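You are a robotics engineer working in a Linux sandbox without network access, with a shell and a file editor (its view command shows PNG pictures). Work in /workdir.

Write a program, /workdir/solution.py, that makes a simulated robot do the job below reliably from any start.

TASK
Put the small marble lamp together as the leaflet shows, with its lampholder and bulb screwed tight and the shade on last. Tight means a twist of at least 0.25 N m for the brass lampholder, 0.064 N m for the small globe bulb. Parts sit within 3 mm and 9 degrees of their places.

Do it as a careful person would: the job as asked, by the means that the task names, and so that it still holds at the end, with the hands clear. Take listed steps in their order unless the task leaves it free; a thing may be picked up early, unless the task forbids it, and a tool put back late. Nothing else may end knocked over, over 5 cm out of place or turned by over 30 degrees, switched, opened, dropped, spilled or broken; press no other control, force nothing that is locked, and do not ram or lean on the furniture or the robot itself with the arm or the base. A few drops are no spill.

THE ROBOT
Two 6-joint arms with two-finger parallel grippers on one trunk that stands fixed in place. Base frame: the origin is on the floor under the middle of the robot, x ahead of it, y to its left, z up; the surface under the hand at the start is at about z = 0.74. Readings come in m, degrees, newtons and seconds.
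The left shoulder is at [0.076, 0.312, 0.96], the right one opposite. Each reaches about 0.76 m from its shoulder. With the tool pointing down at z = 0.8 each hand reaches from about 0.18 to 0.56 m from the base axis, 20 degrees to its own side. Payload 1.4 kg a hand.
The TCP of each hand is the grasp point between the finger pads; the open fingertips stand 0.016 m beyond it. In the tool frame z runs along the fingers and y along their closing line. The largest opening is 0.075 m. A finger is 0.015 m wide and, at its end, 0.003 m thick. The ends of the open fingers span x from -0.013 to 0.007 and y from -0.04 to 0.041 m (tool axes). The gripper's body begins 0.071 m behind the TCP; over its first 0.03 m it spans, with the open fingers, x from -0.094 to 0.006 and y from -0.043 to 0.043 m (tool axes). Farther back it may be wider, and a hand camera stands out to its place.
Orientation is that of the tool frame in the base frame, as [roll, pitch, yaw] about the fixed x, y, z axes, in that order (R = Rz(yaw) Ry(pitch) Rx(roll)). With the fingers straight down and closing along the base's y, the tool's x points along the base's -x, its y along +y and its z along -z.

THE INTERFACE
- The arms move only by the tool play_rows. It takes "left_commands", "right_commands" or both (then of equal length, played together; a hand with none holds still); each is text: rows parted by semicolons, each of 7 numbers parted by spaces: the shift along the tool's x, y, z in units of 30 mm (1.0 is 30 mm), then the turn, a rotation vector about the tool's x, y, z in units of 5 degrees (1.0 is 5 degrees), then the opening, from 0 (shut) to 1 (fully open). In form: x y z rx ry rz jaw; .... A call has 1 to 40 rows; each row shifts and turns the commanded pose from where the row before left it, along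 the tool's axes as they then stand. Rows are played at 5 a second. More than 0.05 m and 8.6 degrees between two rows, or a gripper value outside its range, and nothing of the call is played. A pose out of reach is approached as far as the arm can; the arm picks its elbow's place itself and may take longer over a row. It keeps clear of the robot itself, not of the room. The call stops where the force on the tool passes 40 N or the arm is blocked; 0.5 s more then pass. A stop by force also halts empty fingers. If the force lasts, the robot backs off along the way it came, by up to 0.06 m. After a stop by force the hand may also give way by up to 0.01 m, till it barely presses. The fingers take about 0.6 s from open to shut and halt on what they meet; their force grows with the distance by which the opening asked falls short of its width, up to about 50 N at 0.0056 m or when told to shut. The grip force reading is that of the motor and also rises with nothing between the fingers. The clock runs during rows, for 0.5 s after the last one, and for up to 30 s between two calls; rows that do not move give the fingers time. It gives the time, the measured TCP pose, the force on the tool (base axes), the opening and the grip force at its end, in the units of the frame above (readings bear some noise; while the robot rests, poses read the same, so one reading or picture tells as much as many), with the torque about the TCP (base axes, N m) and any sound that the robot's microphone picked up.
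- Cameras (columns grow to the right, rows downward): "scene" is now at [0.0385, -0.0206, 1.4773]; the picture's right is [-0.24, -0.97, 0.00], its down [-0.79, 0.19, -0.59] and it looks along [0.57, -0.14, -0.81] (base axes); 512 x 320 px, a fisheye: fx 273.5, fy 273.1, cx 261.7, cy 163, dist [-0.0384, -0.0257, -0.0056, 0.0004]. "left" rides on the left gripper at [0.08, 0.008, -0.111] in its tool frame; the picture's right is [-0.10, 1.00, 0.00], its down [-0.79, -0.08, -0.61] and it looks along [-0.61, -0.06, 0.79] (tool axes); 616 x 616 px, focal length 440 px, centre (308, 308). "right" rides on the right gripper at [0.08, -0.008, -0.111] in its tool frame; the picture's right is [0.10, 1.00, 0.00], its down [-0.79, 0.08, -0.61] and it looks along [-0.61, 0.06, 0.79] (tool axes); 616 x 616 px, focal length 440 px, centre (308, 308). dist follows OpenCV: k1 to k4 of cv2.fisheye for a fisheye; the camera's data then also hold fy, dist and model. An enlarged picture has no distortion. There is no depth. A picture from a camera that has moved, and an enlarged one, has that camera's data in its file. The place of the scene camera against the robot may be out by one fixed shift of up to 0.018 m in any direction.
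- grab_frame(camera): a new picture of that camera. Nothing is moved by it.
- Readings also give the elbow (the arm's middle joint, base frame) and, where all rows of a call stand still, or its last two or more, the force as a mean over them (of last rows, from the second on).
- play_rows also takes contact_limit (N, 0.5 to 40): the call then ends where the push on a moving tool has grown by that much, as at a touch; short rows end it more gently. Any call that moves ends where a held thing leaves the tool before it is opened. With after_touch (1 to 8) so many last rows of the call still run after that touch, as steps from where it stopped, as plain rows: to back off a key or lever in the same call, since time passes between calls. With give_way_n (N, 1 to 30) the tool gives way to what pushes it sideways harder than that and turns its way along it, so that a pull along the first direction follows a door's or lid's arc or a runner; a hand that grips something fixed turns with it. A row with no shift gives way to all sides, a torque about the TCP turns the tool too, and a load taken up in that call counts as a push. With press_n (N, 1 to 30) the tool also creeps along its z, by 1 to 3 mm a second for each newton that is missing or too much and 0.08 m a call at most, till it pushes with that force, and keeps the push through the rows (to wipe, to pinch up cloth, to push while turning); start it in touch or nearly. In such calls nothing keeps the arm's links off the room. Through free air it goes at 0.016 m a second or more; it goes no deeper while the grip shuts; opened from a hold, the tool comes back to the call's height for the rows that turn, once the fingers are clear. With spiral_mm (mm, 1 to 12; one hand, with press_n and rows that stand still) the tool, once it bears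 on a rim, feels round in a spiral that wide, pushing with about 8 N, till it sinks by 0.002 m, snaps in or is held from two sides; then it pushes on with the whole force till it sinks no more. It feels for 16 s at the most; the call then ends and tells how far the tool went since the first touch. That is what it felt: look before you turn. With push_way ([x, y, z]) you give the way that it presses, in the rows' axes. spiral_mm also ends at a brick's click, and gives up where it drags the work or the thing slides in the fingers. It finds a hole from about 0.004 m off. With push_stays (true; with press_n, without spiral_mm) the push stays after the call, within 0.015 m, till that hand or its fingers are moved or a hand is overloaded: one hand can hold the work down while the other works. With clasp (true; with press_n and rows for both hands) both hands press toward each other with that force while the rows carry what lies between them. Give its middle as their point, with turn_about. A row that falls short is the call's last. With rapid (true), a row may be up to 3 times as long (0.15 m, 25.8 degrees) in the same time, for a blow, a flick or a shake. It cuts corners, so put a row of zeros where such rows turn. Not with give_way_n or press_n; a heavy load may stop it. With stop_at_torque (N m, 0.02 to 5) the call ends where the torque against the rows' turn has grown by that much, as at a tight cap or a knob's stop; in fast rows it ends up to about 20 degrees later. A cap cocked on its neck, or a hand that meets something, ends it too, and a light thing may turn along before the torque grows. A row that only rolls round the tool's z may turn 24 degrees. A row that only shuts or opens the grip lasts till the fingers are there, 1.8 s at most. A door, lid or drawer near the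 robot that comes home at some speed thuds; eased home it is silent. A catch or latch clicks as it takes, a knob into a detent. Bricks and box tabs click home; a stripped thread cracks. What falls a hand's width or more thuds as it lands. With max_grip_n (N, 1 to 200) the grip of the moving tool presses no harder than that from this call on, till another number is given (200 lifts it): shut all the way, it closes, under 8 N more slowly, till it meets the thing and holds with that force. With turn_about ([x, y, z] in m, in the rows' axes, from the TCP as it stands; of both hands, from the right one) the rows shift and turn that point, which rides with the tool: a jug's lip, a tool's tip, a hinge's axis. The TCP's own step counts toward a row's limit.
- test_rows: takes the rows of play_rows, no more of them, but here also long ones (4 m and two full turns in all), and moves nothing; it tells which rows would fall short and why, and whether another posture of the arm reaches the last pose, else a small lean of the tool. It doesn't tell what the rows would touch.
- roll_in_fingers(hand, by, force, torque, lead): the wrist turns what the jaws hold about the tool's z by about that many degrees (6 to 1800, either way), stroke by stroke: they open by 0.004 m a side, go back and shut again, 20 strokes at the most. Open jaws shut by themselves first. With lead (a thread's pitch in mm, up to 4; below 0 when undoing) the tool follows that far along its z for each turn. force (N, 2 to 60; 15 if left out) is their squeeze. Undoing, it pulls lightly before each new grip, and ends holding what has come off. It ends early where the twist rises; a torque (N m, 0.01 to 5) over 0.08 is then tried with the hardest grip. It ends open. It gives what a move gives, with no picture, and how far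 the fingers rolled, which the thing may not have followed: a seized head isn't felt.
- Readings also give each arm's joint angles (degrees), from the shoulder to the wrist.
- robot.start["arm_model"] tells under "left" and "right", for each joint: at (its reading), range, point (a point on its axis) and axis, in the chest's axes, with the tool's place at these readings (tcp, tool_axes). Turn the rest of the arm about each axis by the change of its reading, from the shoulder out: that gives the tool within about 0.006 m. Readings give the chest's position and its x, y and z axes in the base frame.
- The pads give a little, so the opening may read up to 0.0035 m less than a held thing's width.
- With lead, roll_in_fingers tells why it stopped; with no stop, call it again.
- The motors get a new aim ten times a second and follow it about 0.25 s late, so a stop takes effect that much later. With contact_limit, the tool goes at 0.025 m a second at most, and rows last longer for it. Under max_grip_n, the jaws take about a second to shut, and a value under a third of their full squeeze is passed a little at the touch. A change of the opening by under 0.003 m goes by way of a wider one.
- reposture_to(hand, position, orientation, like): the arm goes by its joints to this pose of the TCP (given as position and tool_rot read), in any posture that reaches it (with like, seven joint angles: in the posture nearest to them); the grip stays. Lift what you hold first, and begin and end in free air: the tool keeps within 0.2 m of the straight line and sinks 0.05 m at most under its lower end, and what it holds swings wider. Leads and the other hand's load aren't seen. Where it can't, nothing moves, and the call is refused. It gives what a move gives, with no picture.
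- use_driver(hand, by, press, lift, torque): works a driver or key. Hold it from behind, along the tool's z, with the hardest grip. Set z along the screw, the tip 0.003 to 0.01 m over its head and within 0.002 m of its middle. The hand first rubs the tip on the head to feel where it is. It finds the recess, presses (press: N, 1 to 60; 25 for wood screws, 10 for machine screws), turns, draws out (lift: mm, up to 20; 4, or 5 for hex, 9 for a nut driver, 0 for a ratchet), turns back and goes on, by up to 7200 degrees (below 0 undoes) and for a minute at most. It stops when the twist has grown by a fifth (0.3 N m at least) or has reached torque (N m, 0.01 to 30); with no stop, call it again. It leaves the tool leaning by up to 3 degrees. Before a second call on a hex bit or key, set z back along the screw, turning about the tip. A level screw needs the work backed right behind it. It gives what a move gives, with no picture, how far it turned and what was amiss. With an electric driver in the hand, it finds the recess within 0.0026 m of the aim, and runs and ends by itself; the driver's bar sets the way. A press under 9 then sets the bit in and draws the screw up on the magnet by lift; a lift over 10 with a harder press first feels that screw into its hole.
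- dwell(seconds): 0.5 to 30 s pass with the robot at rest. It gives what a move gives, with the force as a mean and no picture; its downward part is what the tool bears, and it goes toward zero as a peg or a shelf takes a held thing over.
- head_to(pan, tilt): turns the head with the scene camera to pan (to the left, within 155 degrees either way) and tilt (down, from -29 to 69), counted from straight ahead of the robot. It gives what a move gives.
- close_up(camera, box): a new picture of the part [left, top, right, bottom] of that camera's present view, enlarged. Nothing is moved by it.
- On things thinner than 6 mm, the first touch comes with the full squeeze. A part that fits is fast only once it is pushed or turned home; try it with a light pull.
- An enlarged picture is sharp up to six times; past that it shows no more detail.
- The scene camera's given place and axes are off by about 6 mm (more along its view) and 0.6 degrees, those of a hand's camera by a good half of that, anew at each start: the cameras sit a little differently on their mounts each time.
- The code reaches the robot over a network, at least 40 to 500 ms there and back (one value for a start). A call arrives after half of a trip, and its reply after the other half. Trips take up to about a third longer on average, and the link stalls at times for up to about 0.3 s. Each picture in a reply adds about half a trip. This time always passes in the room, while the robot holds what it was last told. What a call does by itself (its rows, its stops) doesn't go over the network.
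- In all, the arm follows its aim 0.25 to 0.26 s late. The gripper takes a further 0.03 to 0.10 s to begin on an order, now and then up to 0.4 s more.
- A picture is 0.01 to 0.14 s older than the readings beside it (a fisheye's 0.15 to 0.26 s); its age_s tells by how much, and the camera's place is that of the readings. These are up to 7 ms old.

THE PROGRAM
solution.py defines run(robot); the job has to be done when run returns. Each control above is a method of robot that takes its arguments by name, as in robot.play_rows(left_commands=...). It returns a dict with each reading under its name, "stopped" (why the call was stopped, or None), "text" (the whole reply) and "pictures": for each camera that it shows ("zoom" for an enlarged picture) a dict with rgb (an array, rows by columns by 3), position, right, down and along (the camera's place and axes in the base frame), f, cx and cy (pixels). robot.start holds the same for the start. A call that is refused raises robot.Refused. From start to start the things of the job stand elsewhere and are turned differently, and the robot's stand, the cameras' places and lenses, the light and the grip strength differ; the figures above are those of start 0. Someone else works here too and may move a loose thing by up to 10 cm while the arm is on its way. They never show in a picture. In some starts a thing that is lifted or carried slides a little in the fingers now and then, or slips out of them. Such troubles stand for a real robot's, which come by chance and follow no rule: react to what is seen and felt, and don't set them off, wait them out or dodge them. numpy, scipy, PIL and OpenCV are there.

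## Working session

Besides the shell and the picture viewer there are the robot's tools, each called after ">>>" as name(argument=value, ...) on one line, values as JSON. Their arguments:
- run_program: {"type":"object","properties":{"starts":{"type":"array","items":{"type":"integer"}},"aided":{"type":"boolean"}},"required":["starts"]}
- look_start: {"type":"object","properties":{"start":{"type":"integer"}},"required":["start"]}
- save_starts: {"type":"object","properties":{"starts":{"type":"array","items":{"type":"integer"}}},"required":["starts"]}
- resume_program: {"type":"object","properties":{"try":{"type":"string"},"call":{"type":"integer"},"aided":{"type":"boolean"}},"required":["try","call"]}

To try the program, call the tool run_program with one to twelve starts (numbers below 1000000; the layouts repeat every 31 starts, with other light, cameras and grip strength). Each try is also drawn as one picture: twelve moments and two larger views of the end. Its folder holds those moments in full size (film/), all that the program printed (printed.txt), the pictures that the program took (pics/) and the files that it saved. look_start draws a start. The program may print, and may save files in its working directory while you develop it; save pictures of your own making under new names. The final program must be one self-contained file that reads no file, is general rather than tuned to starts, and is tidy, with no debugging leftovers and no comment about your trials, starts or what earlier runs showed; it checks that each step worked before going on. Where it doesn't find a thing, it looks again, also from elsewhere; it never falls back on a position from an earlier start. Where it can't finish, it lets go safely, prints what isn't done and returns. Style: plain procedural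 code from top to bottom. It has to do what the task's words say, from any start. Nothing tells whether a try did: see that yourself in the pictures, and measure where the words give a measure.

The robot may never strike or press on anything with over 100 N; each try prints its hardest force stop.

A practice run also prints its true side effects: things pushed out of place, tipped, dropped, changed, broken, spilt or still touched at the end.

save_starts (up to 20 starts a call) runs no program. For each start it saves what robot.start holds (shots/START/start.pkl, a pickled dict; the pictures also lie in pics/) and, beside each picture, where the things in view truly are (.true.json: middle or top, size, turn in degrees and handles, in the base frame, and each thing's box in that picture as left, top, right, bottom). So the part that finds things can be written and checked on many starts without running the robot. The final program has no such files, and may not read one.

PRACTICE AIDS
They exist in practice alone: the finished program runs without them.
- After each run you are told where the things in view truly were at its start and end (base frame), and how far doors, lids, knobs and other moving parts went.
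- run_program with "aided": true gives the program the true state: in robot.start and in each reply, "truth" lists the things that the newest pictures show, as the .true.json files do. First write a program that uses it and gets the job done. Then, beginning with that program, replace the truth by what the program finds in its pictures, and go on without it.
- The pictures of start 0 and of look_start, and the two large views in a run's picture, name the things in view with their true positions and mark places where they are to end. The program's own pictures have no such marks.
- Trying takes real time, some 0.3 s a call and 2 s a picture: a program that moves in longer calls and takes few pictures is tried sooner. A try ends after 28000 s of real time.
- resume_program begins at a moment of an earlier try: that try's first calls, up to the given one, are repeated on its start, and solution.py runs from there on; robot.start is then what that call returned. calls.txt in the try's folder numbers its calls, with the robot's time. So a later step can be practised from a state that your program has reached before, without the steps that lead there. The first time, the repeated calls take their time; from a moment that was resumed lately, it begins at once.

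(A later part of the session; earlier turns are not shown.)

```bash
cd /workdir && cat src/30_vision.py src/35_find.py
```

```text
# ---------------------------------------------------------------- fitting shapes to pictures

def camera_pose(picture):
    axes = np.array([picture["right"], picture["down"], picture["along"]]).T
    return pose(picture["position"], Rotation.from_matrix(axes).as_matrix())


def make_view(picture, correction):
    rgb = np.asarray(picture["rgb"], np.float32)
    mix = np.array([[0.33, 0.34, 0.33], [1.0, -1.0, 0.0], [0.5, 0.5, -1.0]], np.float32)
    read = camera_pose(picture)
    return {"rgb": rgb, "read": read, "T": correction @ read, "f": picture["f"], "arms": [],
            "c": np.array([picture["cx"], picture["cy"]]) - 0.5,
            "tone": cv2.GaussianBlur(rgb @ mix.T, (0, 0), 0.8), "level": cv2.blur(rgb.mean(2), (21, 21)) + 25}


def project(view, points):
    local = apply(inv(view["T"]), points)
    return view["c"] + view["f"] * local[..., :2] / np.maximum(local[..., 2:], 1e-3)


def sample(image, pixels):
    pixels = pixels.astype(np.float32)
    return cv2.remap(image, pixels[..., 0], pixels[..., 1], cv2.INTER_LINEAR, borderMode=cv2.BORDER_REPLICATE)


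def in_picture(view, pixels, border=3):
    return ((pixels > border) & (pixels < np.array(view["rgb"].shape[1::-1]) - border)).all(-1)


def hidden(eye, points, bodies):
    """Which of the points lie behind a piece of one of the bodies."""
    out = np.zeros(len(points), bool)
    for body in bodies:
        back = inv(body["T"])
        start = apply(back, points)
        way = apply(back, eye) - start
        along = unit(way)
        for piece in body["shape"]:
            if not piece["hides"]:
                continue
            off = piece["middle"] - start
            near = np.flatnonzero(~out & ((off ** 2).sum(1) - (off * along).sum(1) ** 2 < piece["radius"] ** 2))
            if not len(near):
                continue
            height = start[near] @ piece["planes"][:, :3].T + piece["planes"][:, 3] + 0.15 * MM
            rate = way[near] @ piece["planes"][:, :3].T + 1e-12
            cut = -height / rate
            out[near] = np.where(rate < 0, cut, 0).max(1).clip(0) < np.where(rate > 0, cut, 1).min(1).clip(None, 1)
    return out


def behind_arms(view, points):
    return hidden(np.zeros(3), apply(inv(view["T"]), points), view["arms"])


def outline(view, body, bodies, spacing=5.0):
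    """Points on the body's visible edges, about spacing pixels apart, and the edges' directions."""
    edges = np.concatenate([piece["edges"] for piece in body["shape"]])
    eye = view["T"][:3, 3]
    sight = unit(apply(inv(body["T"]), eye) - edges[:, 0])
    first, second = (sight * edges[:, 2]).sum(1), (sight * edges[:, 3]).sum(1)
    crease = ((edges[:, 2] * edges[:, 3]).sum(1) < 0.8) & (np.minimum(first, second) > 0.05)
    edges = edges[(first * second < 0) | crease]
    a, b = apply(body["T"], edges[:, 0]), apply(body["T"], edges[:, 1])
    length = np.linalg.norm(project(view, a) - project(view, b), axis=1).clip(1e-6, 3000)
    ends = np.cumsum(length)
    marks = np.arange(spacing / 2, length.sum(), spacing)
    k = np.searchsorted(ends, marks).clip(0, len(ends) - 1)
    points = b[k] + (a[k] - b[k]) * ((ends[k] - marks) / length[k])[:, None]
    keep = in_picture(view, project(view, points))
    keep[keep] = ~behind_arms(view, points[keep])
    keep[keep] = ~hidden(eye, points[keep], [body] + [other for other in bodies if other is not body])
    return points[keep], unit(b - a)[k][keep]


def edge_pixels(view, points, ways):
    pixels = project(view, points)
    along = unit(project(view, points + ways * 1e-4) - pixels)
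    return pixels, along, along[:, ::-1] * [1, -1]


def edge_offsets(view, pixels, along, across, reach):
    """For each model edge point: how far off the likeliest picture edge lies, and how clear it is (0 to 1)."""
    steps = np.arange(-int(2 * reach) - 3, int(2 * reach) + 4)
    line = pixels[:, None] + steps[None, :, None] * across[:, None]
    strips = [sample(view["tone"], line + s * along[:, None]) for s in (-2, 0, 2)]
    mean = sum(strips) / 3
    slope = np.linalg.norm(mean[:, 2:] - mean[:, :-2], axis=2) / 2
    askew = np.linalg.norm(strips[2] - strips[0], axis=2)[:, 2:-2] / 4
    before, here, after = slope[:, :-2], slope[:, 1:-1], slope[:, 2:]
    strength = here / sample(view["level"], line[:, 2:-2])
    clear = strength ** 2 / (strength ** 2 + 0.03 ** 2) * (here >= before) * (here > after) * (askew < 0.5 * here)
    best = (clear * strength ** 0.3 * np.exp(-0.5 * (steps[2:-2] / reach) ** 2)).argmax(1)
    at = np.arange(len(pixels)), best
    fine = 0.5 * (after[at] - before[at]) / np.maximum(2 * here[at] - before[at] - after[at], 1e-6)
    return steps[2:-2][best] + fine.clip(-0.5, 0.5), clear[at]


def edge_field(tone, level, blur):
    """Edge strength as a two-channel picture: cosine and sine of twice the edge's angle."""
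    gx, gy = (cv2.Sobel(tone, cv2.CV_32F, *order) / (8 * level[..., None]) for order in ((1, 0), (0, 1)))
    xx, yy, xy = (gx * gx).sum(2), (gy * gy).sum(2), (gx * gy).sum(2)
    scale = cv2.dilate(xx + yy, np.ones((5, 5), np.uint8)) + 0.03 ** 2
    return cv2.GaussianBlur(np.dstack([(xx - yy) / scale, 2 * xy / scale]), (0, 0), blur)


def best_shift(view, points, ways, reach):
    """The shift in the picture, up to reach pixels, that lays the model's edges best on the picture's."""
    reach = int(min(reach, 200) / 2) + 1
    if "field" not in view:
        view["field"] = np.pad(edge_field(view["tone"], view["level"], 2.0)[::2, ::2], ((102, 102), (102, 102), (0, 0)))
    pixels, _, across = edge_pixels(view, points, ways)
    score = np.zeros((2 * reach + 1, 2 * reach + 1), np.float32)
    for (u, v), (nx, ny) in zip(np.round(pixels / 2).astype(int) + 102, across.tolist()):
        window = view["field"][v - reach:v + reach + 1, u - reach:u + reach + 1]
        score += window[..., 0] * (nx * nx - ny * ny) + window[..., 1] * (2 * nx * ny)
    far = np.linspace(-1, 1, 2 * reach + 1) ** 2
    score *= 1 - 0.12 * (far[:, None] + far)
    v, u = np.unravel_index(score.argmax(), score.shape)
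    return score[v, u] / (len(points) + 5), 2.0 * np.array([u - reach, v - reach])


def firmness(shift, turn, axes=np.eye(3)):
    """Information matrix of a twist known to within these spreads (mm, degrees) along the given axes."""
    spread = np.r_[np.broadcast_to(shift, 3) * MM, np.broadcast_to(turn, 3) * DEG]
    both = np.kron(np.eye(2), axes)
    return both @ np.diag(spread ** -2.0) @ both.T


def support(view, body, bodies):
    """The share of the body's visible outline that the picture bears out, and the number of points on it."""
    points, ways = outline(view, body, bodies)
    if len(points) < 5:
        return 0.0, 0
    slack = max(1.3, 0.5 * MM * view["f"] / np.linalg.norm(points.mean(0) - view["T"][:3, 3]))
    offset, clear = edge_offsets(view, *edge_pixels(view, points, ways), slack)
    return float(np.mean(np.minimum(2 * clear, 1) * (np.abs(offset) < slack))), len(points)


def adjust(views, bodies, screens, ties, about, reaches=(6, 4, 3, 2, 1.5)):
    """Move cameras and bodies till the bodies' edges lie on the pictures' edges.

    Each tie (thing, anchor, start, information) lets a camera or body move, and draws it toward its
    start pose, which rides with the anchor if there is one. Screens only hide what lies behind them.
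    Returns the covariance of the tied things' twists.
    """
    slot = {id(tie[0]): slice(6 * k, 6 * k + 6) for k, tie in enumerate(ties)}
    size = 6 * len(ties)
    prior = np.zeros((size, size))
    for thing, anchor, _, information in ties:
        rows = np.eye(size)[slot[id(thing)]] - (0 if anchor is None else np.eye(size)[slot[id(anchor)]])
        prior += rows.T @ information @ rows
    for reach in reaches:
        rows, offsets, weights, slacks = [np.zeros((0, size))], [[]], [[]], [[]]
        for view in views:
            for body in bodies:
                points, ways = outline(view, body, bodies + screens)
                if not len(points):
                    continue
                pixels, along, across = edge_pixels(view, points, ways)
                local = apply(inv(view["T"]), points)
                scale = view["f"] / local[:, 2]
                slack = np.maximum(1, 0.25 * MM * scale)
                offset, clear = edge_offsets(view, pixels, along, across, max(reach, 1.5 * slack.mean()))
                push = np.c_[across, -(across * local[:, :2]).sum(1) / local[:, 2]] @ view["T"][:3, :3].T
                push = np.c_[push, np.cross(points - about, push)] * scale[:, None]
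                row = np.zeros((len(points), size))
                for thing, sign in ((body, 1), (view, -1)):
                    if id(thing) in slot:
                        row[:, slot[id(thing)]] = sign * push
                rows.append(row)
                offsets.append(offset)
                weights.append(clear / (1.5 * slack) ** 2)
                slacks.append(slack)
        J, offset, weight, slack = (np.concatenate(part) for part in (rows, offsets, weights, slacks))
        moved = np.concatenate([twist_between(start, thing["T"], about) for thing, _, start, _ in ties])
        step = np.zeros(size)
        for width in (1.0, 0.7, 0.5, 0.4, 0.4):
            w = weight / (1 + ((offset - J @ step) / (width * np.maximum(reach, 2 * slack))) ** 2) ** 2
            normal = prior + (J.T * w) @ J
            step = np.linalg.solve(normal, J.T @ (w * offset) - prior @ moved)
        for thing, _, _, _ in ties:
            thing["T"] = twisted(thing["T"], step[slot[id(thing)]], about)
    return np.linalg.inv(normal)


def swing_camera(view, bodies, screens, angle):
    """Coarsely turn the camera, by up to this angle, so that the bodies show where the picture has them."""
    start, tries = view["T"], []
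    for roll in np.arange(-int(angle / (2 * DEG)), int(angle / (2 * DEG)) + 1) * 2 * DEG:
        view["T"] = start @ upright([0, 0, 0], roll)
        points, ways = (np.concatenate(part) for part in zip(*[outline(view, b, bodies + screens, 8) for b in bodies]))
        if len(points):
            score, shift = best_shift(view, points, ways, angle * view["f"])
            tries.append((score * (1 - 0.1 * (roll / angle) ** 2), view["T"], project(view, points).mean(0), shift))
    view["T"] = start
    if tries:
        _, T, middle, shift = max(tries, key=lambda entry: entry[0])
        was, now = (unit(np.r_[pixel - view["c"], view["f"]]) for pixel in (middle, middle + shift))
        view["T"] = T @ pose(R=rot(np.cross(now, was)))



# ---------------------------------------------------------------- finding things on the table

COLOUR = {"leaflet": "paper", "foot": "white", "shade": "linen", "tray": "yellow", "holder": "brass", "ring": "yellow",
          "taper": "white", "flared": "white", "bulb": "white", "green": "green", "band": "brass"}
YAWS = {"leaflet": range(-28, 29, 4), "tray": range(-90, 90, 6), "foot": range(-45, 45, 5),
        "shade": [0], "holder": [0], "ring": [0], "bulb": [0]}
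FLAT = 0.01


def mosaic(views):
    """One wide view from enlarged pictures that the scene camera took from the same place."""
    f, size = 900.0, (1500, 720)
    rgb = np.zeros((*size[::-1], 3), np.float32)
    for view in sorted(views, key=lambda v: v["f"]):
        scale = f / view["f"]
        warp = np.c_[np.eye(2) * scale, np.array(size) / 2 - 0.5 - scale * view["c"]]
        inside = cv2.warpAffine(np.ones(view["rgb"].shape[:2], np.float32), warp, size) > 0.999
        rgb[inside] = cv2.warpAffine(view["rgb"], warp, size)[inside]
    read = views[0]["read"]
    picture = {"rgb": rgb, "position": read[:3, 3], "right": read[:3, 0], "down": read[:3, 1], "along": read[:3, 2],
               "f": f, "cx": size[0] / 2, "cy": size[1] / 2}
    return dict(make_view(picture, views[0]["T"] @ inv(read)), arms=views[0]["arms"])


def table_grid(step):
    x, y = np.meshgrid(np.arange(0.15, 0.86, step), np.arange(-0.6, 0.6, step), indexing="ij")
    return np.dstack([x, y, np.full_like(x, TABLE)])


def colour_masks(view):
    """Which pixels show which material, judged against the table's colour. Glare is told by its soft borders."""
    pixels = project(view, table_grid(0.01)[8:45, 20:-20])
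    table = np.median(sample(view["rgb"], pixels)[in_picture(view, pixels)], axis=0)
    around = cv2.medianBlur(view["rgb"][::4, ::4].astype(np.uint8), 51)
    here, around = (np.log((rgb + 4.0) / (table + 4)) for rgb in
                    (cv2.GaussianBlur(view["rgb"], (0, 0), 1), cv2.resize(around, view["rgb"].shape[1::-1])))
    glare = (np.abs(here - around).max(2) < 0.14) & (around[..., 1] < 0.35)
    red, yellow, light = here[..., 0] - here[..., 1], here[..., 1] - here[..., 2], here[..., 1]
    return {"white": (red < -0.07) & (red > -0.25) & (yellow < -0.08) & (light > -0.1) & ~glare,
            "paper": (red < -0.07) & (light > 0.3),
            "linen": (red < -0.035) & (red > -0.14) & (yellow > -0.03) & (yellow < 0.13) & (light > 0),
            "yellow": (yellow > 0.12) & (light > -0.2),
            "brass": (yellow > 0.28 + (around[..., 1] - around[..., 2]).clip(-0.06, 0)) & (light > -0.3),
            "green": (red < -0.23) & (light > -1)}


def silhouette(view, bodies):
    mask = np.zeros(view["rgb"].shape[:2], np.uint8)
    for body in bodies:
        for piece in body["shape"]:
            points = apply(body["T"], piece["points"])
            if piece["hides"] and apply(inv(view["T"]), points)[:, 2].min() > 0.01:
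                cv2.fillConvexPoly(mask, cv2.convexHull(project(view, points).round().astype(np.int32)), 1)
    return mask


def grown(mask, pixels):
    return cv2.dilate(mask, np.ones((2 * pixels + 1, 2 * pixels + 1), np.uint8)) > 0


def in_the_open(view, screens):
    """The pixels that neither these bodies nor the robot cover."""
    return ~grown(silhouette(view, screens + [dict(body, T=view["T"] @ body["T"]) for body in view["arms"]]), 3)


def middle_of(body):
    points = np.concatenate([piece["points"] for piece in body["shape"]])
    return apply(body["T"], (points.min(0) + points.max(0)) / 2)


def width_of(body):
    return max(np.ptp(piece["points"][:, 1]) for piece in body["shape"])


def levels_of(body):
    return np.concatenate([apply(body["T"], piece["points"])[:, 2] for piece in body["shape"]])


def resting(shape, tilt):
    """The pose in which the shape rests on the origin at this tilt (degrees)."""
    body = {"shape": shape, "T": pose(R=rot([0, tilt * DEG, 0]))}
    return pose([-middle_of(body)[0], 0, -levels_of(body).min()]) @ body["T"] if tilt else body["T"]


def height_of(body):
    return body["T"][2, 3] - TABLE


def slid(view, T, point, shift):
    """The pose moved on its level so that this point of it shifts by so many pixels."""
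    ray = view["T"][:3, :3] @ np.r_[project(view, point) + shift - view["c"], view["f"]]
    eye = view["T"][:3, 3]
    return pose(eye + ray * (point[2] - eye[2]) / ray[2] - point) @ T


def coloured(view, body, screens, colours):
    """The share of the body's visible patch that has its colour; a hidden body passes."""
    inside = (silhouette(view, [body]) > 0) & in_the_open(view, screens)
    return ((inside & colours[COLOUR[body["kind"]]]).sum() + 20) / (inside.sum() + 20)


def likeness(view, body, screens, colour):
    """How well both the edges and the coloured patch bear the body out (0 to 1)."""
    free, inside = in_the_open(view, screens), silhouette(view, [body])
    patch = colour & free & grown(inside, 11)
    inside = (inside > 0) & free
    share, count = support(view, body, screens)
    return share * min(count / 25, 1) * (patch & inside).sum() / ((patch | inside).sum() + 60)


def lay_on(view, body, screens, turns, reach):
    """Slide the body on its level by up to reach, trying these turns, till it lies best on the picture's edges."""
    middle, tries = middle_of(body), []
    pixels = reach * view["f"] / np.linalg.norm(middle - view["T"][:3, 3])
    for turn in turns:
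        T = twisted(body["T"], np.r_[0, 0, 0, UP * turn], middle)
        points, ways = outline(view, dict(body, T=T), screens)
        if len(points):
            score, shift = best_shift(view, points, ways, pixels)
            tries.append((score, slid(view, T, points.mean(0), shift)))
    if tries:
        body["T"] = max(tries, key=lambda entry: entry[0])[1]
        level = firmness([10, 10, FLAT], [FLAT, FLAT, 8 if len(turns) > 1 else FLAT])
        adjust([view], [body], screens, [(body, None, body["T"], level)], middle_of(body))


def lift_onto(view, body, supports):
    """Bring a body that was found inside the supports up its line of sight, till it lies on them."""
    middle = middle_of(body)
    points = apply(body["T"], np.concatenate([piece["points"] for piece in body["shape"]]))
    points, sight = points + (middle - points) * [0.15, 0.15, 0], view["T"][:3, 3] - middle
    while hidden(points + UP, points, supports).any():
        points, body["T"] = points + sight / sight[2] * MM, pose(sight / sight[2] * MM) @ body["T"]


def turns_to_try(kind, tilt):
    return np.array(range(0, 360, 10) if tilt % 180 else YAWS.get(kind, range(-45, 45, 9))) * DEG


def candidates(view, kind, colour, count):
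    """Places on the table where a patch of that colour, and of a fitting size, shows as such a thing would."""
    points = max((piece["points"] for piece in SHAPES[kind]), key=lambda p: np.ptp(p[:, 1]))
    width, grid = min(np.ptp(points[:, 1]), 0.2), table_grid(0.004)
    pixels = project(view, grid + UP * points[:, 2].mean())
    covered = sample(colour.astype(np.uint8), pixels) * in_picture(view, pixels)
    narrow, wide = (cv2.GaussianBlur(covered.astype(np.float32), (0, 0), width / span) for span in (0.012, 0.005))
    share, patches, places = narrow - wide, cv2.connectedComponents(covered)[1], []
    while len(places) < count and share.max() > 0.08:
        best = np.unravel_index(share.argmax(), share.shape)
        places.append(grid[best])
        share[np.linalg.norm(grid - grid[best], axis=2) < 0.8 * width] = 0
        share[grown((patches == patches[best]).astype(np.uint8), 2)] *= 0.7
    return places


def find(view, colours, kind, shape, known, tilt):
    """The best match, with its likeness, for a thing of this kind at this tilt that the known things don't explain."""
    colour = colours[COLOUR[kind]] & in_the_open(view, known)
    best = {"likeness": 0}
    for place in candidates(view, kind, colour, 3 if tilt or kind == "leaflet" else 6):
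        thing = {"kind": kind, "shape": shape}
        for reach in (0.12, 0.03) if kind in ("leaflet", "tray", "shade", "foot") else (0.03,):
            thing["T"] = pose(place) @ resting(shape, tilt)
            lay_on(view, thing, known, turns_to_try(kind, tilt), reach)
            place = thing["T"][:3, 3]
        thing["likeness"] = likeness(view, thing, known, colour)
        best = max(best, thing, key=lambda entry: entry["likeness"])
    return best
```

```bash
cd /workdir && cat src/40_arm.py src/50_motion.py
```

```text
# ---------------------------------------------------------------- the arm's geometry

JOINT_LOW = np.array([-148, -88, 2, -88, -88, -118]) * DEG
JOINT_HIGH = np.array([148, 118, 175, 88, 88, 118]) * DEG


def joints_for(hand, T):
    """Joint angles for tool poses, the points (base, shoulder, elbow, wrist, hand's root) and the joints' axes."""
    p, x, z = T[..., :3, 3], T[..., :3, 0], T[..., :3, 2]
    base = np.array([0.06, 0.3 * SIDE[hand], 0.96]) + 0 * p
    root = p - 0.044 * x - 0.1663 * z
    out = unit((root - base) * [1, 1, 0])
    side = np.cross(UP, out)
    swing = (z * side).sum(-1)
    link = unit(z - swing[..., None] * side)
    wrist, shoulder = root - 0.074 * link, base + 0.02 * out
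    ahead, above = ((wrist - shoulder) * out).sum(-1), (wrist - shoulder)[..., 2]
    span, upper, fore = np.hypot(ahead, above), 0.264, np.hypot(0.245, 0.06)
    lift = np.arctan2(ahead, above) - np.arccos(np.clip((upper ** 2 + span ** 2 - fore ** 2) / (2 * upper * span), -1, 1))
    bend = np.arccos(np.clip((span ** 2 - upper ** 2 - fore ** 2) / (2 * upper * fore), -1, 1)) + np.arctan2(0.06, 0.245)
    pitch = wrap(np.arctan2((link * out).sum(-1), link[..., 2]) - lift - bend)
    hinge = np.cross(link, side)
    roll = np.arctan2((np.cross(-hinge, x) * z).sum(-1), -(hinge * x).sum(-1))
    elbow = shoulder + upper * (np.sin(lift)[..., None] * out + np.cos(lift)[..., None] * UP)
    angles = np.stack([np.arctan2(out[..., 1], out[..., 0]), lift, bend, pitch, np.arcsin(swing.clip(-1, 1)), roll], -1)
    return angles, np.stack([base, shoulder, elbow, wrist, root, root], -2), np.stack([UP + 0 * p, side, side, side, hinge, z], -2)


def joint_room(arm, T):
    """How far the nearest joint reads from its end, or the elbow from being stretched out."""
    angles = joints_for(arm["name"], T)[0] + arm["misread"]
    return np.minimum(np.minimum(angles - JOINT_LOW, JOINT_HIGH - angles).min(-1), (angles[..., 2] - 24 * DEG) / 2)


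def within_range(hand, T):
    """The pose, turned on its spot as far as it takes to keep the joints off their ends."""
    for _ in range(4):
        angles, _, axes = joints_for(hand, T)
        T = pose(T[:3, 3], rot((angles.clip(JOINT_LOW + DEG, JOINT_HIGH - DEG) - angles) @ axes) @ T[:3, :3])
    return T


def finger_shape(side):
    levels = [(17, -7, 4), (-14, -31, 10), (-38, -44, 20), (-71, -94, 28)]
    return [solid([(x, side * y, z) for z, far, thick in pair for x in (far, 7) for y in (-0.3, thick)])
            for pair in zip(levels, levels[1:])]


def finger_lines(side):
    """A finger's outline as the hand's own camera sees it."""
    return [wire(*[(6, side * y, z) for y, z in ((0.5, 16), (2, 16), (3, 13.7), (8.6, -14), (18.7, -38))]),
            wire((-5.5, 0, 15.2), (-13, 0, 7.5), (-27, 0, -11), (-40, 0, -35))]


FINGERS = [finger_shape(1), finger_shape(-1)]
FINGER_LINES = [finger_lines(1), finger_lines(-1)]
PALM = [box((-94, 6), (-50, 50), (-100, -56)), box((-76, -12), (-32, 32), (-200, -100))]
STICK = [box((-12, 78), (-12, 12), (-126, -112)), box((74, 102), (-20, 20), (-135, -107))]
LINKS = [[square((70, -35), (70, 300))],
         [solid([(x, y, z) for z, top in ((-35, -90), (285, -35)) for x in (top, 35) for y in (-35, 35)])],
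         [square((70, -35), (70, 110)), box((-85, -30), (-32, 32), (42, 106))]]
TRUNK = {"shape": [box((-200, 162), (-433, 433), (830, 860))], "T": np.eye(4)}
TRUNK_CORNER = TRUNK["shape"][0]["points"].max(0)
CAMERA = np.array([0.08, 0, -0.111])


def fingers_at(T, opening, shapes=FINGERS):
    return [{"shape": shape, "T": T @ pose([0, side * opening / 2, 0])} for shape, side in zip(shapes, (1, -1))]


def hand_bodies(T, opening):
    return [{"shape": PALM, "T": T}] + fingers_at(T, opening)


def arm_bodies(hand, T, opening):
    _, points, axes = joints_for(hand, T)
    ways = unit(points[2:5] - points[1:4])
    links = [{"shape": shape, "T": pose(p, np.c_[np.cross(axes[1], z), axes[1], z])}
             for shape, p, z in zip(LINKS, points[1:4], ways)]
    return hand_bodies(T, opening) + [{"shape": STICK, "T": T}] + links


def hand_balls(opening):
    """Balls (x, y, z, radius) that fill the hand, in the tool's frame."""
    fingers = [(x, side * (opening / MM / 2 + r), z, r) for side in (1, -1)
               for z, far, r, n in ((14, -5, 2, 3), (5, -13, 2.7, 4), (-6, -20, 3.6, 4), (-18, -27, 5, 4),
                                    (-32, -32, 8, 3), (-48, -58, 11, 3), (-64, -84, 12, 5)) for x in np.linspace(6 - r, far, n)]
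    palm = [(x, y, -80, 18) for x in (-10, -44, -78) for y in (-36, -12, 12, 36)]
    body = [(-44, 0, z, 40) for z in (-110, -140, -170)]
    camera = [(x, 0, -119, 10) for x in (10, 30, 50, 70)] + [(88, y, -121, 15) for y in (-8, 8)]
    return np.array(fingers + palm + body + camera) * MM


def clearance(centres, radii, bodies):
    """For each set of balls, the least gap to the bodies; gaps over 5 cm aren't told apart."""
    gaps = np.full(centres.shape[:-1], 0.05) + radii
    for body in bodies:
        local = apply(inv(body["T"]), centres)
        for piece in body["shape"]:
            if piece["hides"]:
                near = ((local - piece["middle"]) ** 2).sum(-1) < (piece["radius"] + gaps) ** 2
                planes = piece["planes"]
                gaps[near] = np.minimum(gaps[near], (local[near] @ planes[:, :3].T + planes[:, 3]).max(-1))
    return (gaps - radii).min(-1)


def room(arm, poses, balls, bodies):
    """The arm's gap to the bodies, the table and the robot itself at each pose, which must also be clear as it reads."""
    poses = np.asarray(poses)
    _, points, axes = joints_for(arm["name"], poses)
    links = [points[:, k] + share * (points[:, k + 1] - points[:, k]) for k, share in
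             ((1, 0.7), (2, 0), (2, 0.25), (2, 0.5), (2, 0.75), (3, 0), (3, 0.5))] + [points[:, 4] + 0.055 * axes[:, 4]]
    centres = np.concatenate([poses[:, None, :3, 3] + balls[:, :3] @ poses[:, :3, :3].transpose(0, 2, 1),
                              np.stack(links, 1)], 1)
    radii = np.r_[balls[:, 3], np.full(len(links), 0.045)]
    bulky = radii > 0.009
    table = (centres[:, bulky, 2] - radii[bulky]).min(1) - TABLE
    as_read = centres + np.cross((arm["misread"] @ axes)[:, None], centres) + (arm["misread"] @ np.cross(points, axes))[:, None]
    beyond = (np.array([centres, as_read]) - TRUNK_CORNER).clip(0)
    trunk = (np.hypot(beyond[..., 0], beyond[..., 2]) - radii).min((0, 2)) - 3 * MM
    camera = poses[:, :3, 3] + poses[:, :3, :3] @ CAMERA
    upper_arm = points[:, 1:2] + np.linspace(-0.4, 1, 15)[:, None] * (points[:, 2:3] - points[:, 1:2])
    own = np.linalg.norm(upper_arm - camera[:, None], axis=2).min(1) - 0.075
    gap = np.min([clearance(centres, radii, bodies), table, trunk], axis=0)
    return np.where(own > 0, gap, -1.0)


def screened(tools, targets, bodies):
    """How much of a thing at each target the trunk and the bodies hide from the camera of a hand at these poses (0 to 1)."""
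    cameras = tools[..., :3, 3] + tools[..., :3, :3] @ CAMERA
    return np.mean([hidden(cameras.reshape(-1, 3), targets.reshape(-1, 3) + [x, y, 0], bodies + [TRUNK])
                    for x, y in product((-0.015, 0, 0.015), repeat=2)], axis=0).reshape(cameras.shape[:-1])


def jacobian(hand, T, about):
    _, points, axes = joints_for(hand, T)
    return np.vstack([np.cross(axes, about - points).T, axes.T])


def error_model(hand, T, load, about):
    """The twist about a point that each unknown error of the arm gives to its camera.

    The errors are: joint offsets, joint scales, joint sag under weight, the place of the whole arm,
    a remainder that holds only near the present pose and, last, the camera's place on the hand.
    """
    def shifted(point, axes=np.eye(3)):
        return np.block([[axes, np.cross(axes.T, about - point).T], [np.zeros((3, 3)), axes]])

    angles, points, axes = joints_for(hand, T)
    J = jacobian(hand, T, about)
    weights = [(15, points[1:3].mean(0)), (10, points[2:4].mean(0)), (4.5, points[3:5].mean(0)), (4, points[4]),
               (7, apply(T, [-0.042, 0, -0.085])), (load, T[:3, 3])]
    torques = [sum(np.cross(at - points[j], -UP * weight) @ axes[j] for weight, at in weights[j - 1:]) for j in range(1, 5)]
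    return np.hstack([J, J * (angles - [0, 0.4, 1.8, 0.6, 0, 0]), J[:, 1:5] * torques, shifted(points[0]),
                      shifted(T[:3, 3]), shifted(apply(T, CAMERA), T[:3, :3])])


ERROR_SPREAD = np.r_[[2.2 * DEG] * 6, [0.6 * DEG] * 6, np.array([0.1, 0.1, 0.6, 1]) * DEG,
                     np.array([8, 8, 6]) * MM, np.array([0.4, 0.4, 0.8]) * DEG,
                     [1.2 * MM] * 3, [0.3 * DEG] * 3, [4 * MM] * 3, [0.45 * DEG] * 3]
NEARBY, MOUNT = slice(-12, -6), slice(-6, None)


# ---------------------------------------------------------------- moving

FULL_OPENING = 0.075
JOINT_STIFFNESS = np.array([80.0, 80.0, 80.0, 10.0, 10.0, 10.0])
JOINT_FRICTION = np.array([0.2, 0.35, 0.35, 0.05, 0.03, 0.03])


def read_pose(reply, hand):
    turn = Rotation.from_euler("xyz", reply[hand + "_tool_rot"], degrees=True)
    return pose(reply[hand + "_position"], turn.as_matrix())


def new_arm(hand, reply):
    """An arm's state. Its aim is where it should read; its command also makes up for the load that it bears."""
    T = read_pose(reply, hand)
    return {"name": hand, "read": T, "aim": T, "command": T, "opening": reply[hand + "_opening"], "jaw": FULL_OPENING,
            "held": None, "hold": None, "load": 0.0, "twist": 0.0, "stopped": False, "calibrated": False,
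            "errors": np.zeros(len(ERROR_SPREAD)), "doubt": np.diag(ERROR_SPREAD ** 2), "misread": np.zeros(6)}


def true_pose(arm, read=None):
    """Where the tool really is when it reads so, as far as the pictures have taught."""
    read = arm["read"] if read is None else read
    twist = error_model(arm["name"], read, arm["load"], read[:3, 3])[:, :-6] @ arm["errors"][:-6]
    return twisted(read, twist, read[:3, 3])


def reading_for(arm, T):
    read = T
    for _ in range(3):
        read = read @ inv(true_pose(arm, read)) @ T
    return read


def take_readings(arm, reply):
    read = read_pose(reply, arm["name"])
    moved = twist_between(arm["read"], read, read[:3, 3])
    keep = np.ones(len(ERROR_SPREAD))
    keep[NEARBY] = np.exp(-np.linalg.norm(moved[:3]) / 0.3 - np.linalg.norm(moved[3:]) - 0.005)
    arm["errors"] = arm["errors"] * keep
    arm["doubt"] = arm["doubt"] * np.outer(keep, keep) + np.diag((1 - keep ** 2) * ERROR_SPREAD ** 2)
    arm["read"], arm["opening"], arm["twist"] = read, reply[arm["name"] + "_opening"], reply[arm["name"] + "_torque"][2]
    if arm["held"]:
        arm["held"]["T"] = true_pose(arm) @ arm["grip"]


def load_point(arm, T):
    return middle_of(dict(arm["held"], T=T @ arm["grip"])) if arm["held"] else T[:3, 3]


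def command_for(arm, aim):
    torques = jacobian(arm["name"], aim, load_point(arm, aim))[2] * arm["load"]
    give = jacobian(arm["name"], aim, aim[:3, 3]) @ (torques / JOINT_STIFFNESS)
    return within_range(arm["name"], twisted(aim, give, aim[:3, 3]))


def felt(arm):
    """The force and torque on the tool beyond its load, from how far the soft joints are off their command."""
    hand, read = arm["name"], arm["read"]
    J = jacobian(hand, read, load_point(arm, read))
    torques = JOINT_STIFFNESS * (joints_for(hand, read)[0] - joints_for(hand, arm["command"])[0]) + J[2] * arm["load"]
    weighted = J / JOINT_FRICTION ** 2
    return np.linalg.solve(weighted @ J.T + np.diag(np.array([3, 3, 5, 0.15, 0.15, 0.5]) ** -2), weighted @ torques)


def rows_to(arm, commands):
    """Rows in whole tenths of a millimetre and of a degree, and the command that they add up to."""
    rows, now = [], arm["command"]
    for goal in commands:
        way = inv(now) @ goal
        count = int(max(np.linalg.norm(way[:3, 3]) / 0.04, np.linalg.norm(rotvec(way[:3, :3])) / (8 * DEG))) + 1
        for left in range(count, 0, -1):
            way = inv(now) @ goal
            shift, turn = (way[:3, 3] / left).round(4), (rotvec(way[:3, :3]) / left / DEG).round(1)
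            rows.append(" ".join(f"{number:.5f}" for number in (*(shift / 0.03), *(turn / 5), arm["jaw"] / FULL_OPENING)))
            now = now @ pose(shift, rot(turn * DEG))
    return rows, now


def play(w, arm, aims, **options):
    """Take the arm through these aims. Returns why it stopped short, if it did."""
    rows, command = rows_to(arm, [command_for(arm, aim) for aim in aims])
    for first in range(0, len(rows), 40):
        reply = w["robot"].play_rows(**{arm["name"] + "_commands": ";".join(rows[first:first + 40])}, **options)
        for hand in HANDS:
            take_readings(w[hand], reply)
        if reply["stopped"] or "out of reach" in reply["text"]:
            arm["aim"], arm["command"], arm["stopped"] = arm["read"], command_for(arm, arm["read"]), True
            return reply["stopped"] or "out of reach"
    arm["aim"], arm["command"] = aims[-1], command
    return None


def move(w, arm, aims, **options):
    stop = play(w, arm, aims, **options)
    if stop:
        raise RuntimeError(f"the {arm['name']} arm stopped: {stop}")


def way_to(arm, goal):
    now = true_pose(arm)
    return twist_between(now, goal, now[:3, 3])


def steer(w, arm, twist):
    """Shift the aim by what it takes to move the real tool by this twist."""
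    now, count = true_pose(arm), int(np.linalg.norm(twist[:3]) / 0.015) + 1
    move(w, arm, [reading_for(arm, twisted(now, twist * (k + 1) / count, now[:3, 3])) @ inv(arm["read"]) @ arm["aim"]
                  for k in range(count)])


def settle(w, arm, goal, within=0.9 * MM):
    """In free air, work off what friction leaves between the tool and its goal."""
    for gain in (1.0, 0.9, 0.7, 0.7, 0.5, 0.5):
        way = way_to(arm, goal)
        if np.linalg.norm(felt(arm)[:3]) > 7:
            raise RuntimeError(f"the {arm['name']} hand touches something")
        if np.linalg.norm(way[:3]) < within and np.linalg.norm(way[3:]) < within / 0.075:
            return
        steer(w, arm, gain * way)


def lower(w, arm, goal, step, guided=False, force=2.5):
    """Go straight down to the goal, or till the tool rests on something. Returns the height that is left.

    A guided tool is held on its line by what it carries, so it isn't steered sideways.
    """
    for _ in range(int(-way_to(arm, goal)[2] / step) + 12):
        way = way_to(arm, goal)
        if way[2] > -0.5 * MM or felt(arm)[2] > force:
            break
        twist = way * (0 if guided else 0.6)
        twist[2] = max(way[2] - 0.5 * MM, -step)
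        steer(w, arm, twist)
    return -way_to(arm, goal)[2]


def lift(w, arm, height):
    steer(w, arm, np.r_[UP * height, 0, 0, 0])


def set_jaw(w, arm, opening, **options):
    arm["jaw"] = float(np.clip(opening, 0, FULL_OPENING))
    move(w, arm, [arm["aim"]] * 2, **options)


def bear_down(w, arm, force):
    """Leave the held part's weight to what it rests on, and press it down lightly."""
    arm["load"] = -force
    move(w, arm, [arm["read"]])


def let_go(w, arm, opening):
    """Stop pushing but keep any twist, so that nothing is turned back, and open the fingers."""
    arm["held"], arm["load"], arm["aim"] = None, 0.0, pose(arm["read"][:3, 3], arm["aim"][:3, :3])
    set_jaw(w, arm, opening)


def find_command(w, arm):
    """After a stop the command is only roughly known: it lies midway between where the arm rests coming from either side."""
    aim, about, lags = arm["aim"], arm["aim"][:3, 3], []
    for side in (1, -1):
        away = twisted(aim, jacobian(arm["name"], aim, about) @ np.array([1, 1, -1, 2, 2, 2]) * side * DEG, about)
        move(w, arm, [away, away, aim, aim])
        lags.append(twist_between(aim, arm["read"], about))
    arm["aim"], arm["command"] = (twisted(T, np.mean(lags, axis=0), about) for T in (aim, arm["command"]))
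    arm["stopped"] = False


def stance_of(hand, T):
    """A pose as bearing, distance and height from the arm's base, heading against that bearing, and slant."""
    out, heading = T[:3, 3] - [0.06, 0.3 * SIDE[hand], 0], yaw_of(T)
    bearing = np.arctan2(out[1], out[0])
    slant = np.arctan2(T[:2, 2] @ [np.cos(heading), np.sin(heading)], -T[2, 2])
    return np.array([bearing, np.hypot(*out[:2]), out[2], wrap(heading - bearing), slant])


def pose_at(hand, stance):
    bearing, distance, height, heading, slant = stance
    place = [0.06 + distance * np.cos(bearing), 0.3 * SIDE[hand] + distance * np.sin(bearing), height]
    return pose(place, tool_axes(bearing + heading, slant))


def things_but(w, *apart):
    return [thing for thing in w["things"] if not any(thing is one for one in apart)]


def obstacles(w, arm):
    other = w[OTHER[arm["name"]]]
    return things_but(w, arm["held"]) + arm_bodies(other["name"], true_pose(other), other["opening"])


def load_balls(kind, grip):
    points = np.concatenate([piece["points"] for piece in SHAPES[kind] if piece["hides"]])
    points = points[::len(points) // 40 + 1]
    points = np.r_[points, (points + points.mean(0) * [0, 0, 1]) / 2, points * [0, 0, 1]]
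    return np.c_[apply(grip, points), np.full(len(points), 4 * MM)]


def detours(start, end):
    """Lists of stances to pass on the way: none, ones over the top, and scattered ones."""
    found = [[]]
    for height in np.arange(max(start[2], end[2]), 1.2, 0.035):
        for distance in (1.0, 0.45, 0.36, 0.28):
            for calm in (1.0, 0.4):
                found.append([[s[0], min(s[1], distance), height, s[3] * calm, s[4] * calm + (1 - calm) * 45 * DEG]
                              for s in (start, end)])
    scatter = np.random.default_rng(0).normal(size=(150, 2, 5)) * [8 * DEG, 0.05, 0.08, 20 * DEG, 12 * DEG]
    scatter[..., 2] = np.abs(scatter[..., 2])
    return found + list(scatter + [start, end])


def eased(length):
    """Marks from 0 to this length, at most 1 apart and closer together at both ends."""
    count = np.arange(int(length) + 6)
    strides = np.minimum(np.minimum(count, count[::-1]) + 1, 6)
    return np.r_[0, np.cumsum(strides)] * length / strides.sum()


def route(w, arm, goal):
    """Poses along a short way to the goal that keeps well clear of things and of the joints' ends."""
    hand, bodies = arm["name"], obstacles(w, arm)
    balls = hand_balls(max(arm["opening"], arm["jaw"]))
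    if arm["held"]:
        balls = np.r_[balls, load_balls(arm["held"]["kind"], arm["grip"])]
    start, end = stance_of(hand, true_pose(arm)), stance_of(hand, goal)
    stride = np.array([3 * DEG, 0.02, 0.02, 5 * DEG, 5 * DEG]) * (0.8 if arm["held"] else 1.1)
    best = (np.inf, None)
    for detour in detours(start, end):
        stances = np.array([start, *detour, end])
        marks = np.r_[0, np.cumsum(np.abs(np.diff(stances, axis=0) / stride).max(1) + 1e-6)]
        if marks[-1] + 3 > best[0]:
            continue
        steps = eased(marks[-1])
        poses = np.array([pose_at(hand, stance) for stance in np.array([np.interp(steps, marks, s) for s in stances.T]).T])
        joints = joint_room(arm, poses)
        if joints.min() < min(joints[0], joints[-1], 9 * DEG) - 1 * DEG:
            continue
        gaps = room(arm, poses, balls, bodies)
        ends, away = gaps[[0, -1], None].clip(-0.008), np.array([steps, steps[::-1]])
        needed = np.where(away < 7, ends, 1).min(0).clip(None, 0.013) - 0.004
        wanted = (ends + 0.004 * away).min(0).clip(None, 0.035)
        if (gaps > needed)[away.min(0) > 1].all():
            best = min(best, (marks[-1] + (wanted - gaps.clip(-0.008)).clip(0).sum() / MM, poses), key=lambda entry: entry[0])
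    if best[1] is None:
        raise RuntimeError(f"the {hand} arm has no free way")
    return [*best[1][1:-1], goal]


def travel(w, arm, goal):
    aims = [reading_for(arm, T) for T in route(w, arm, goal)]
    move(w, arm, aims + aims[-1:])


def park(w, arm):
    side = SIDE[arm["name"]]
    goal = pose([0.17, 0.56 * side, 0.98], tool_axes(50 * DEG * side, 20 * DEG))
    if np.linalg.norm(way_to(arm, goal)[:3]) > 0.04:
        travel(w, arm, goal)
    if arm["stopped"]:
        find_command(w, arm)
```

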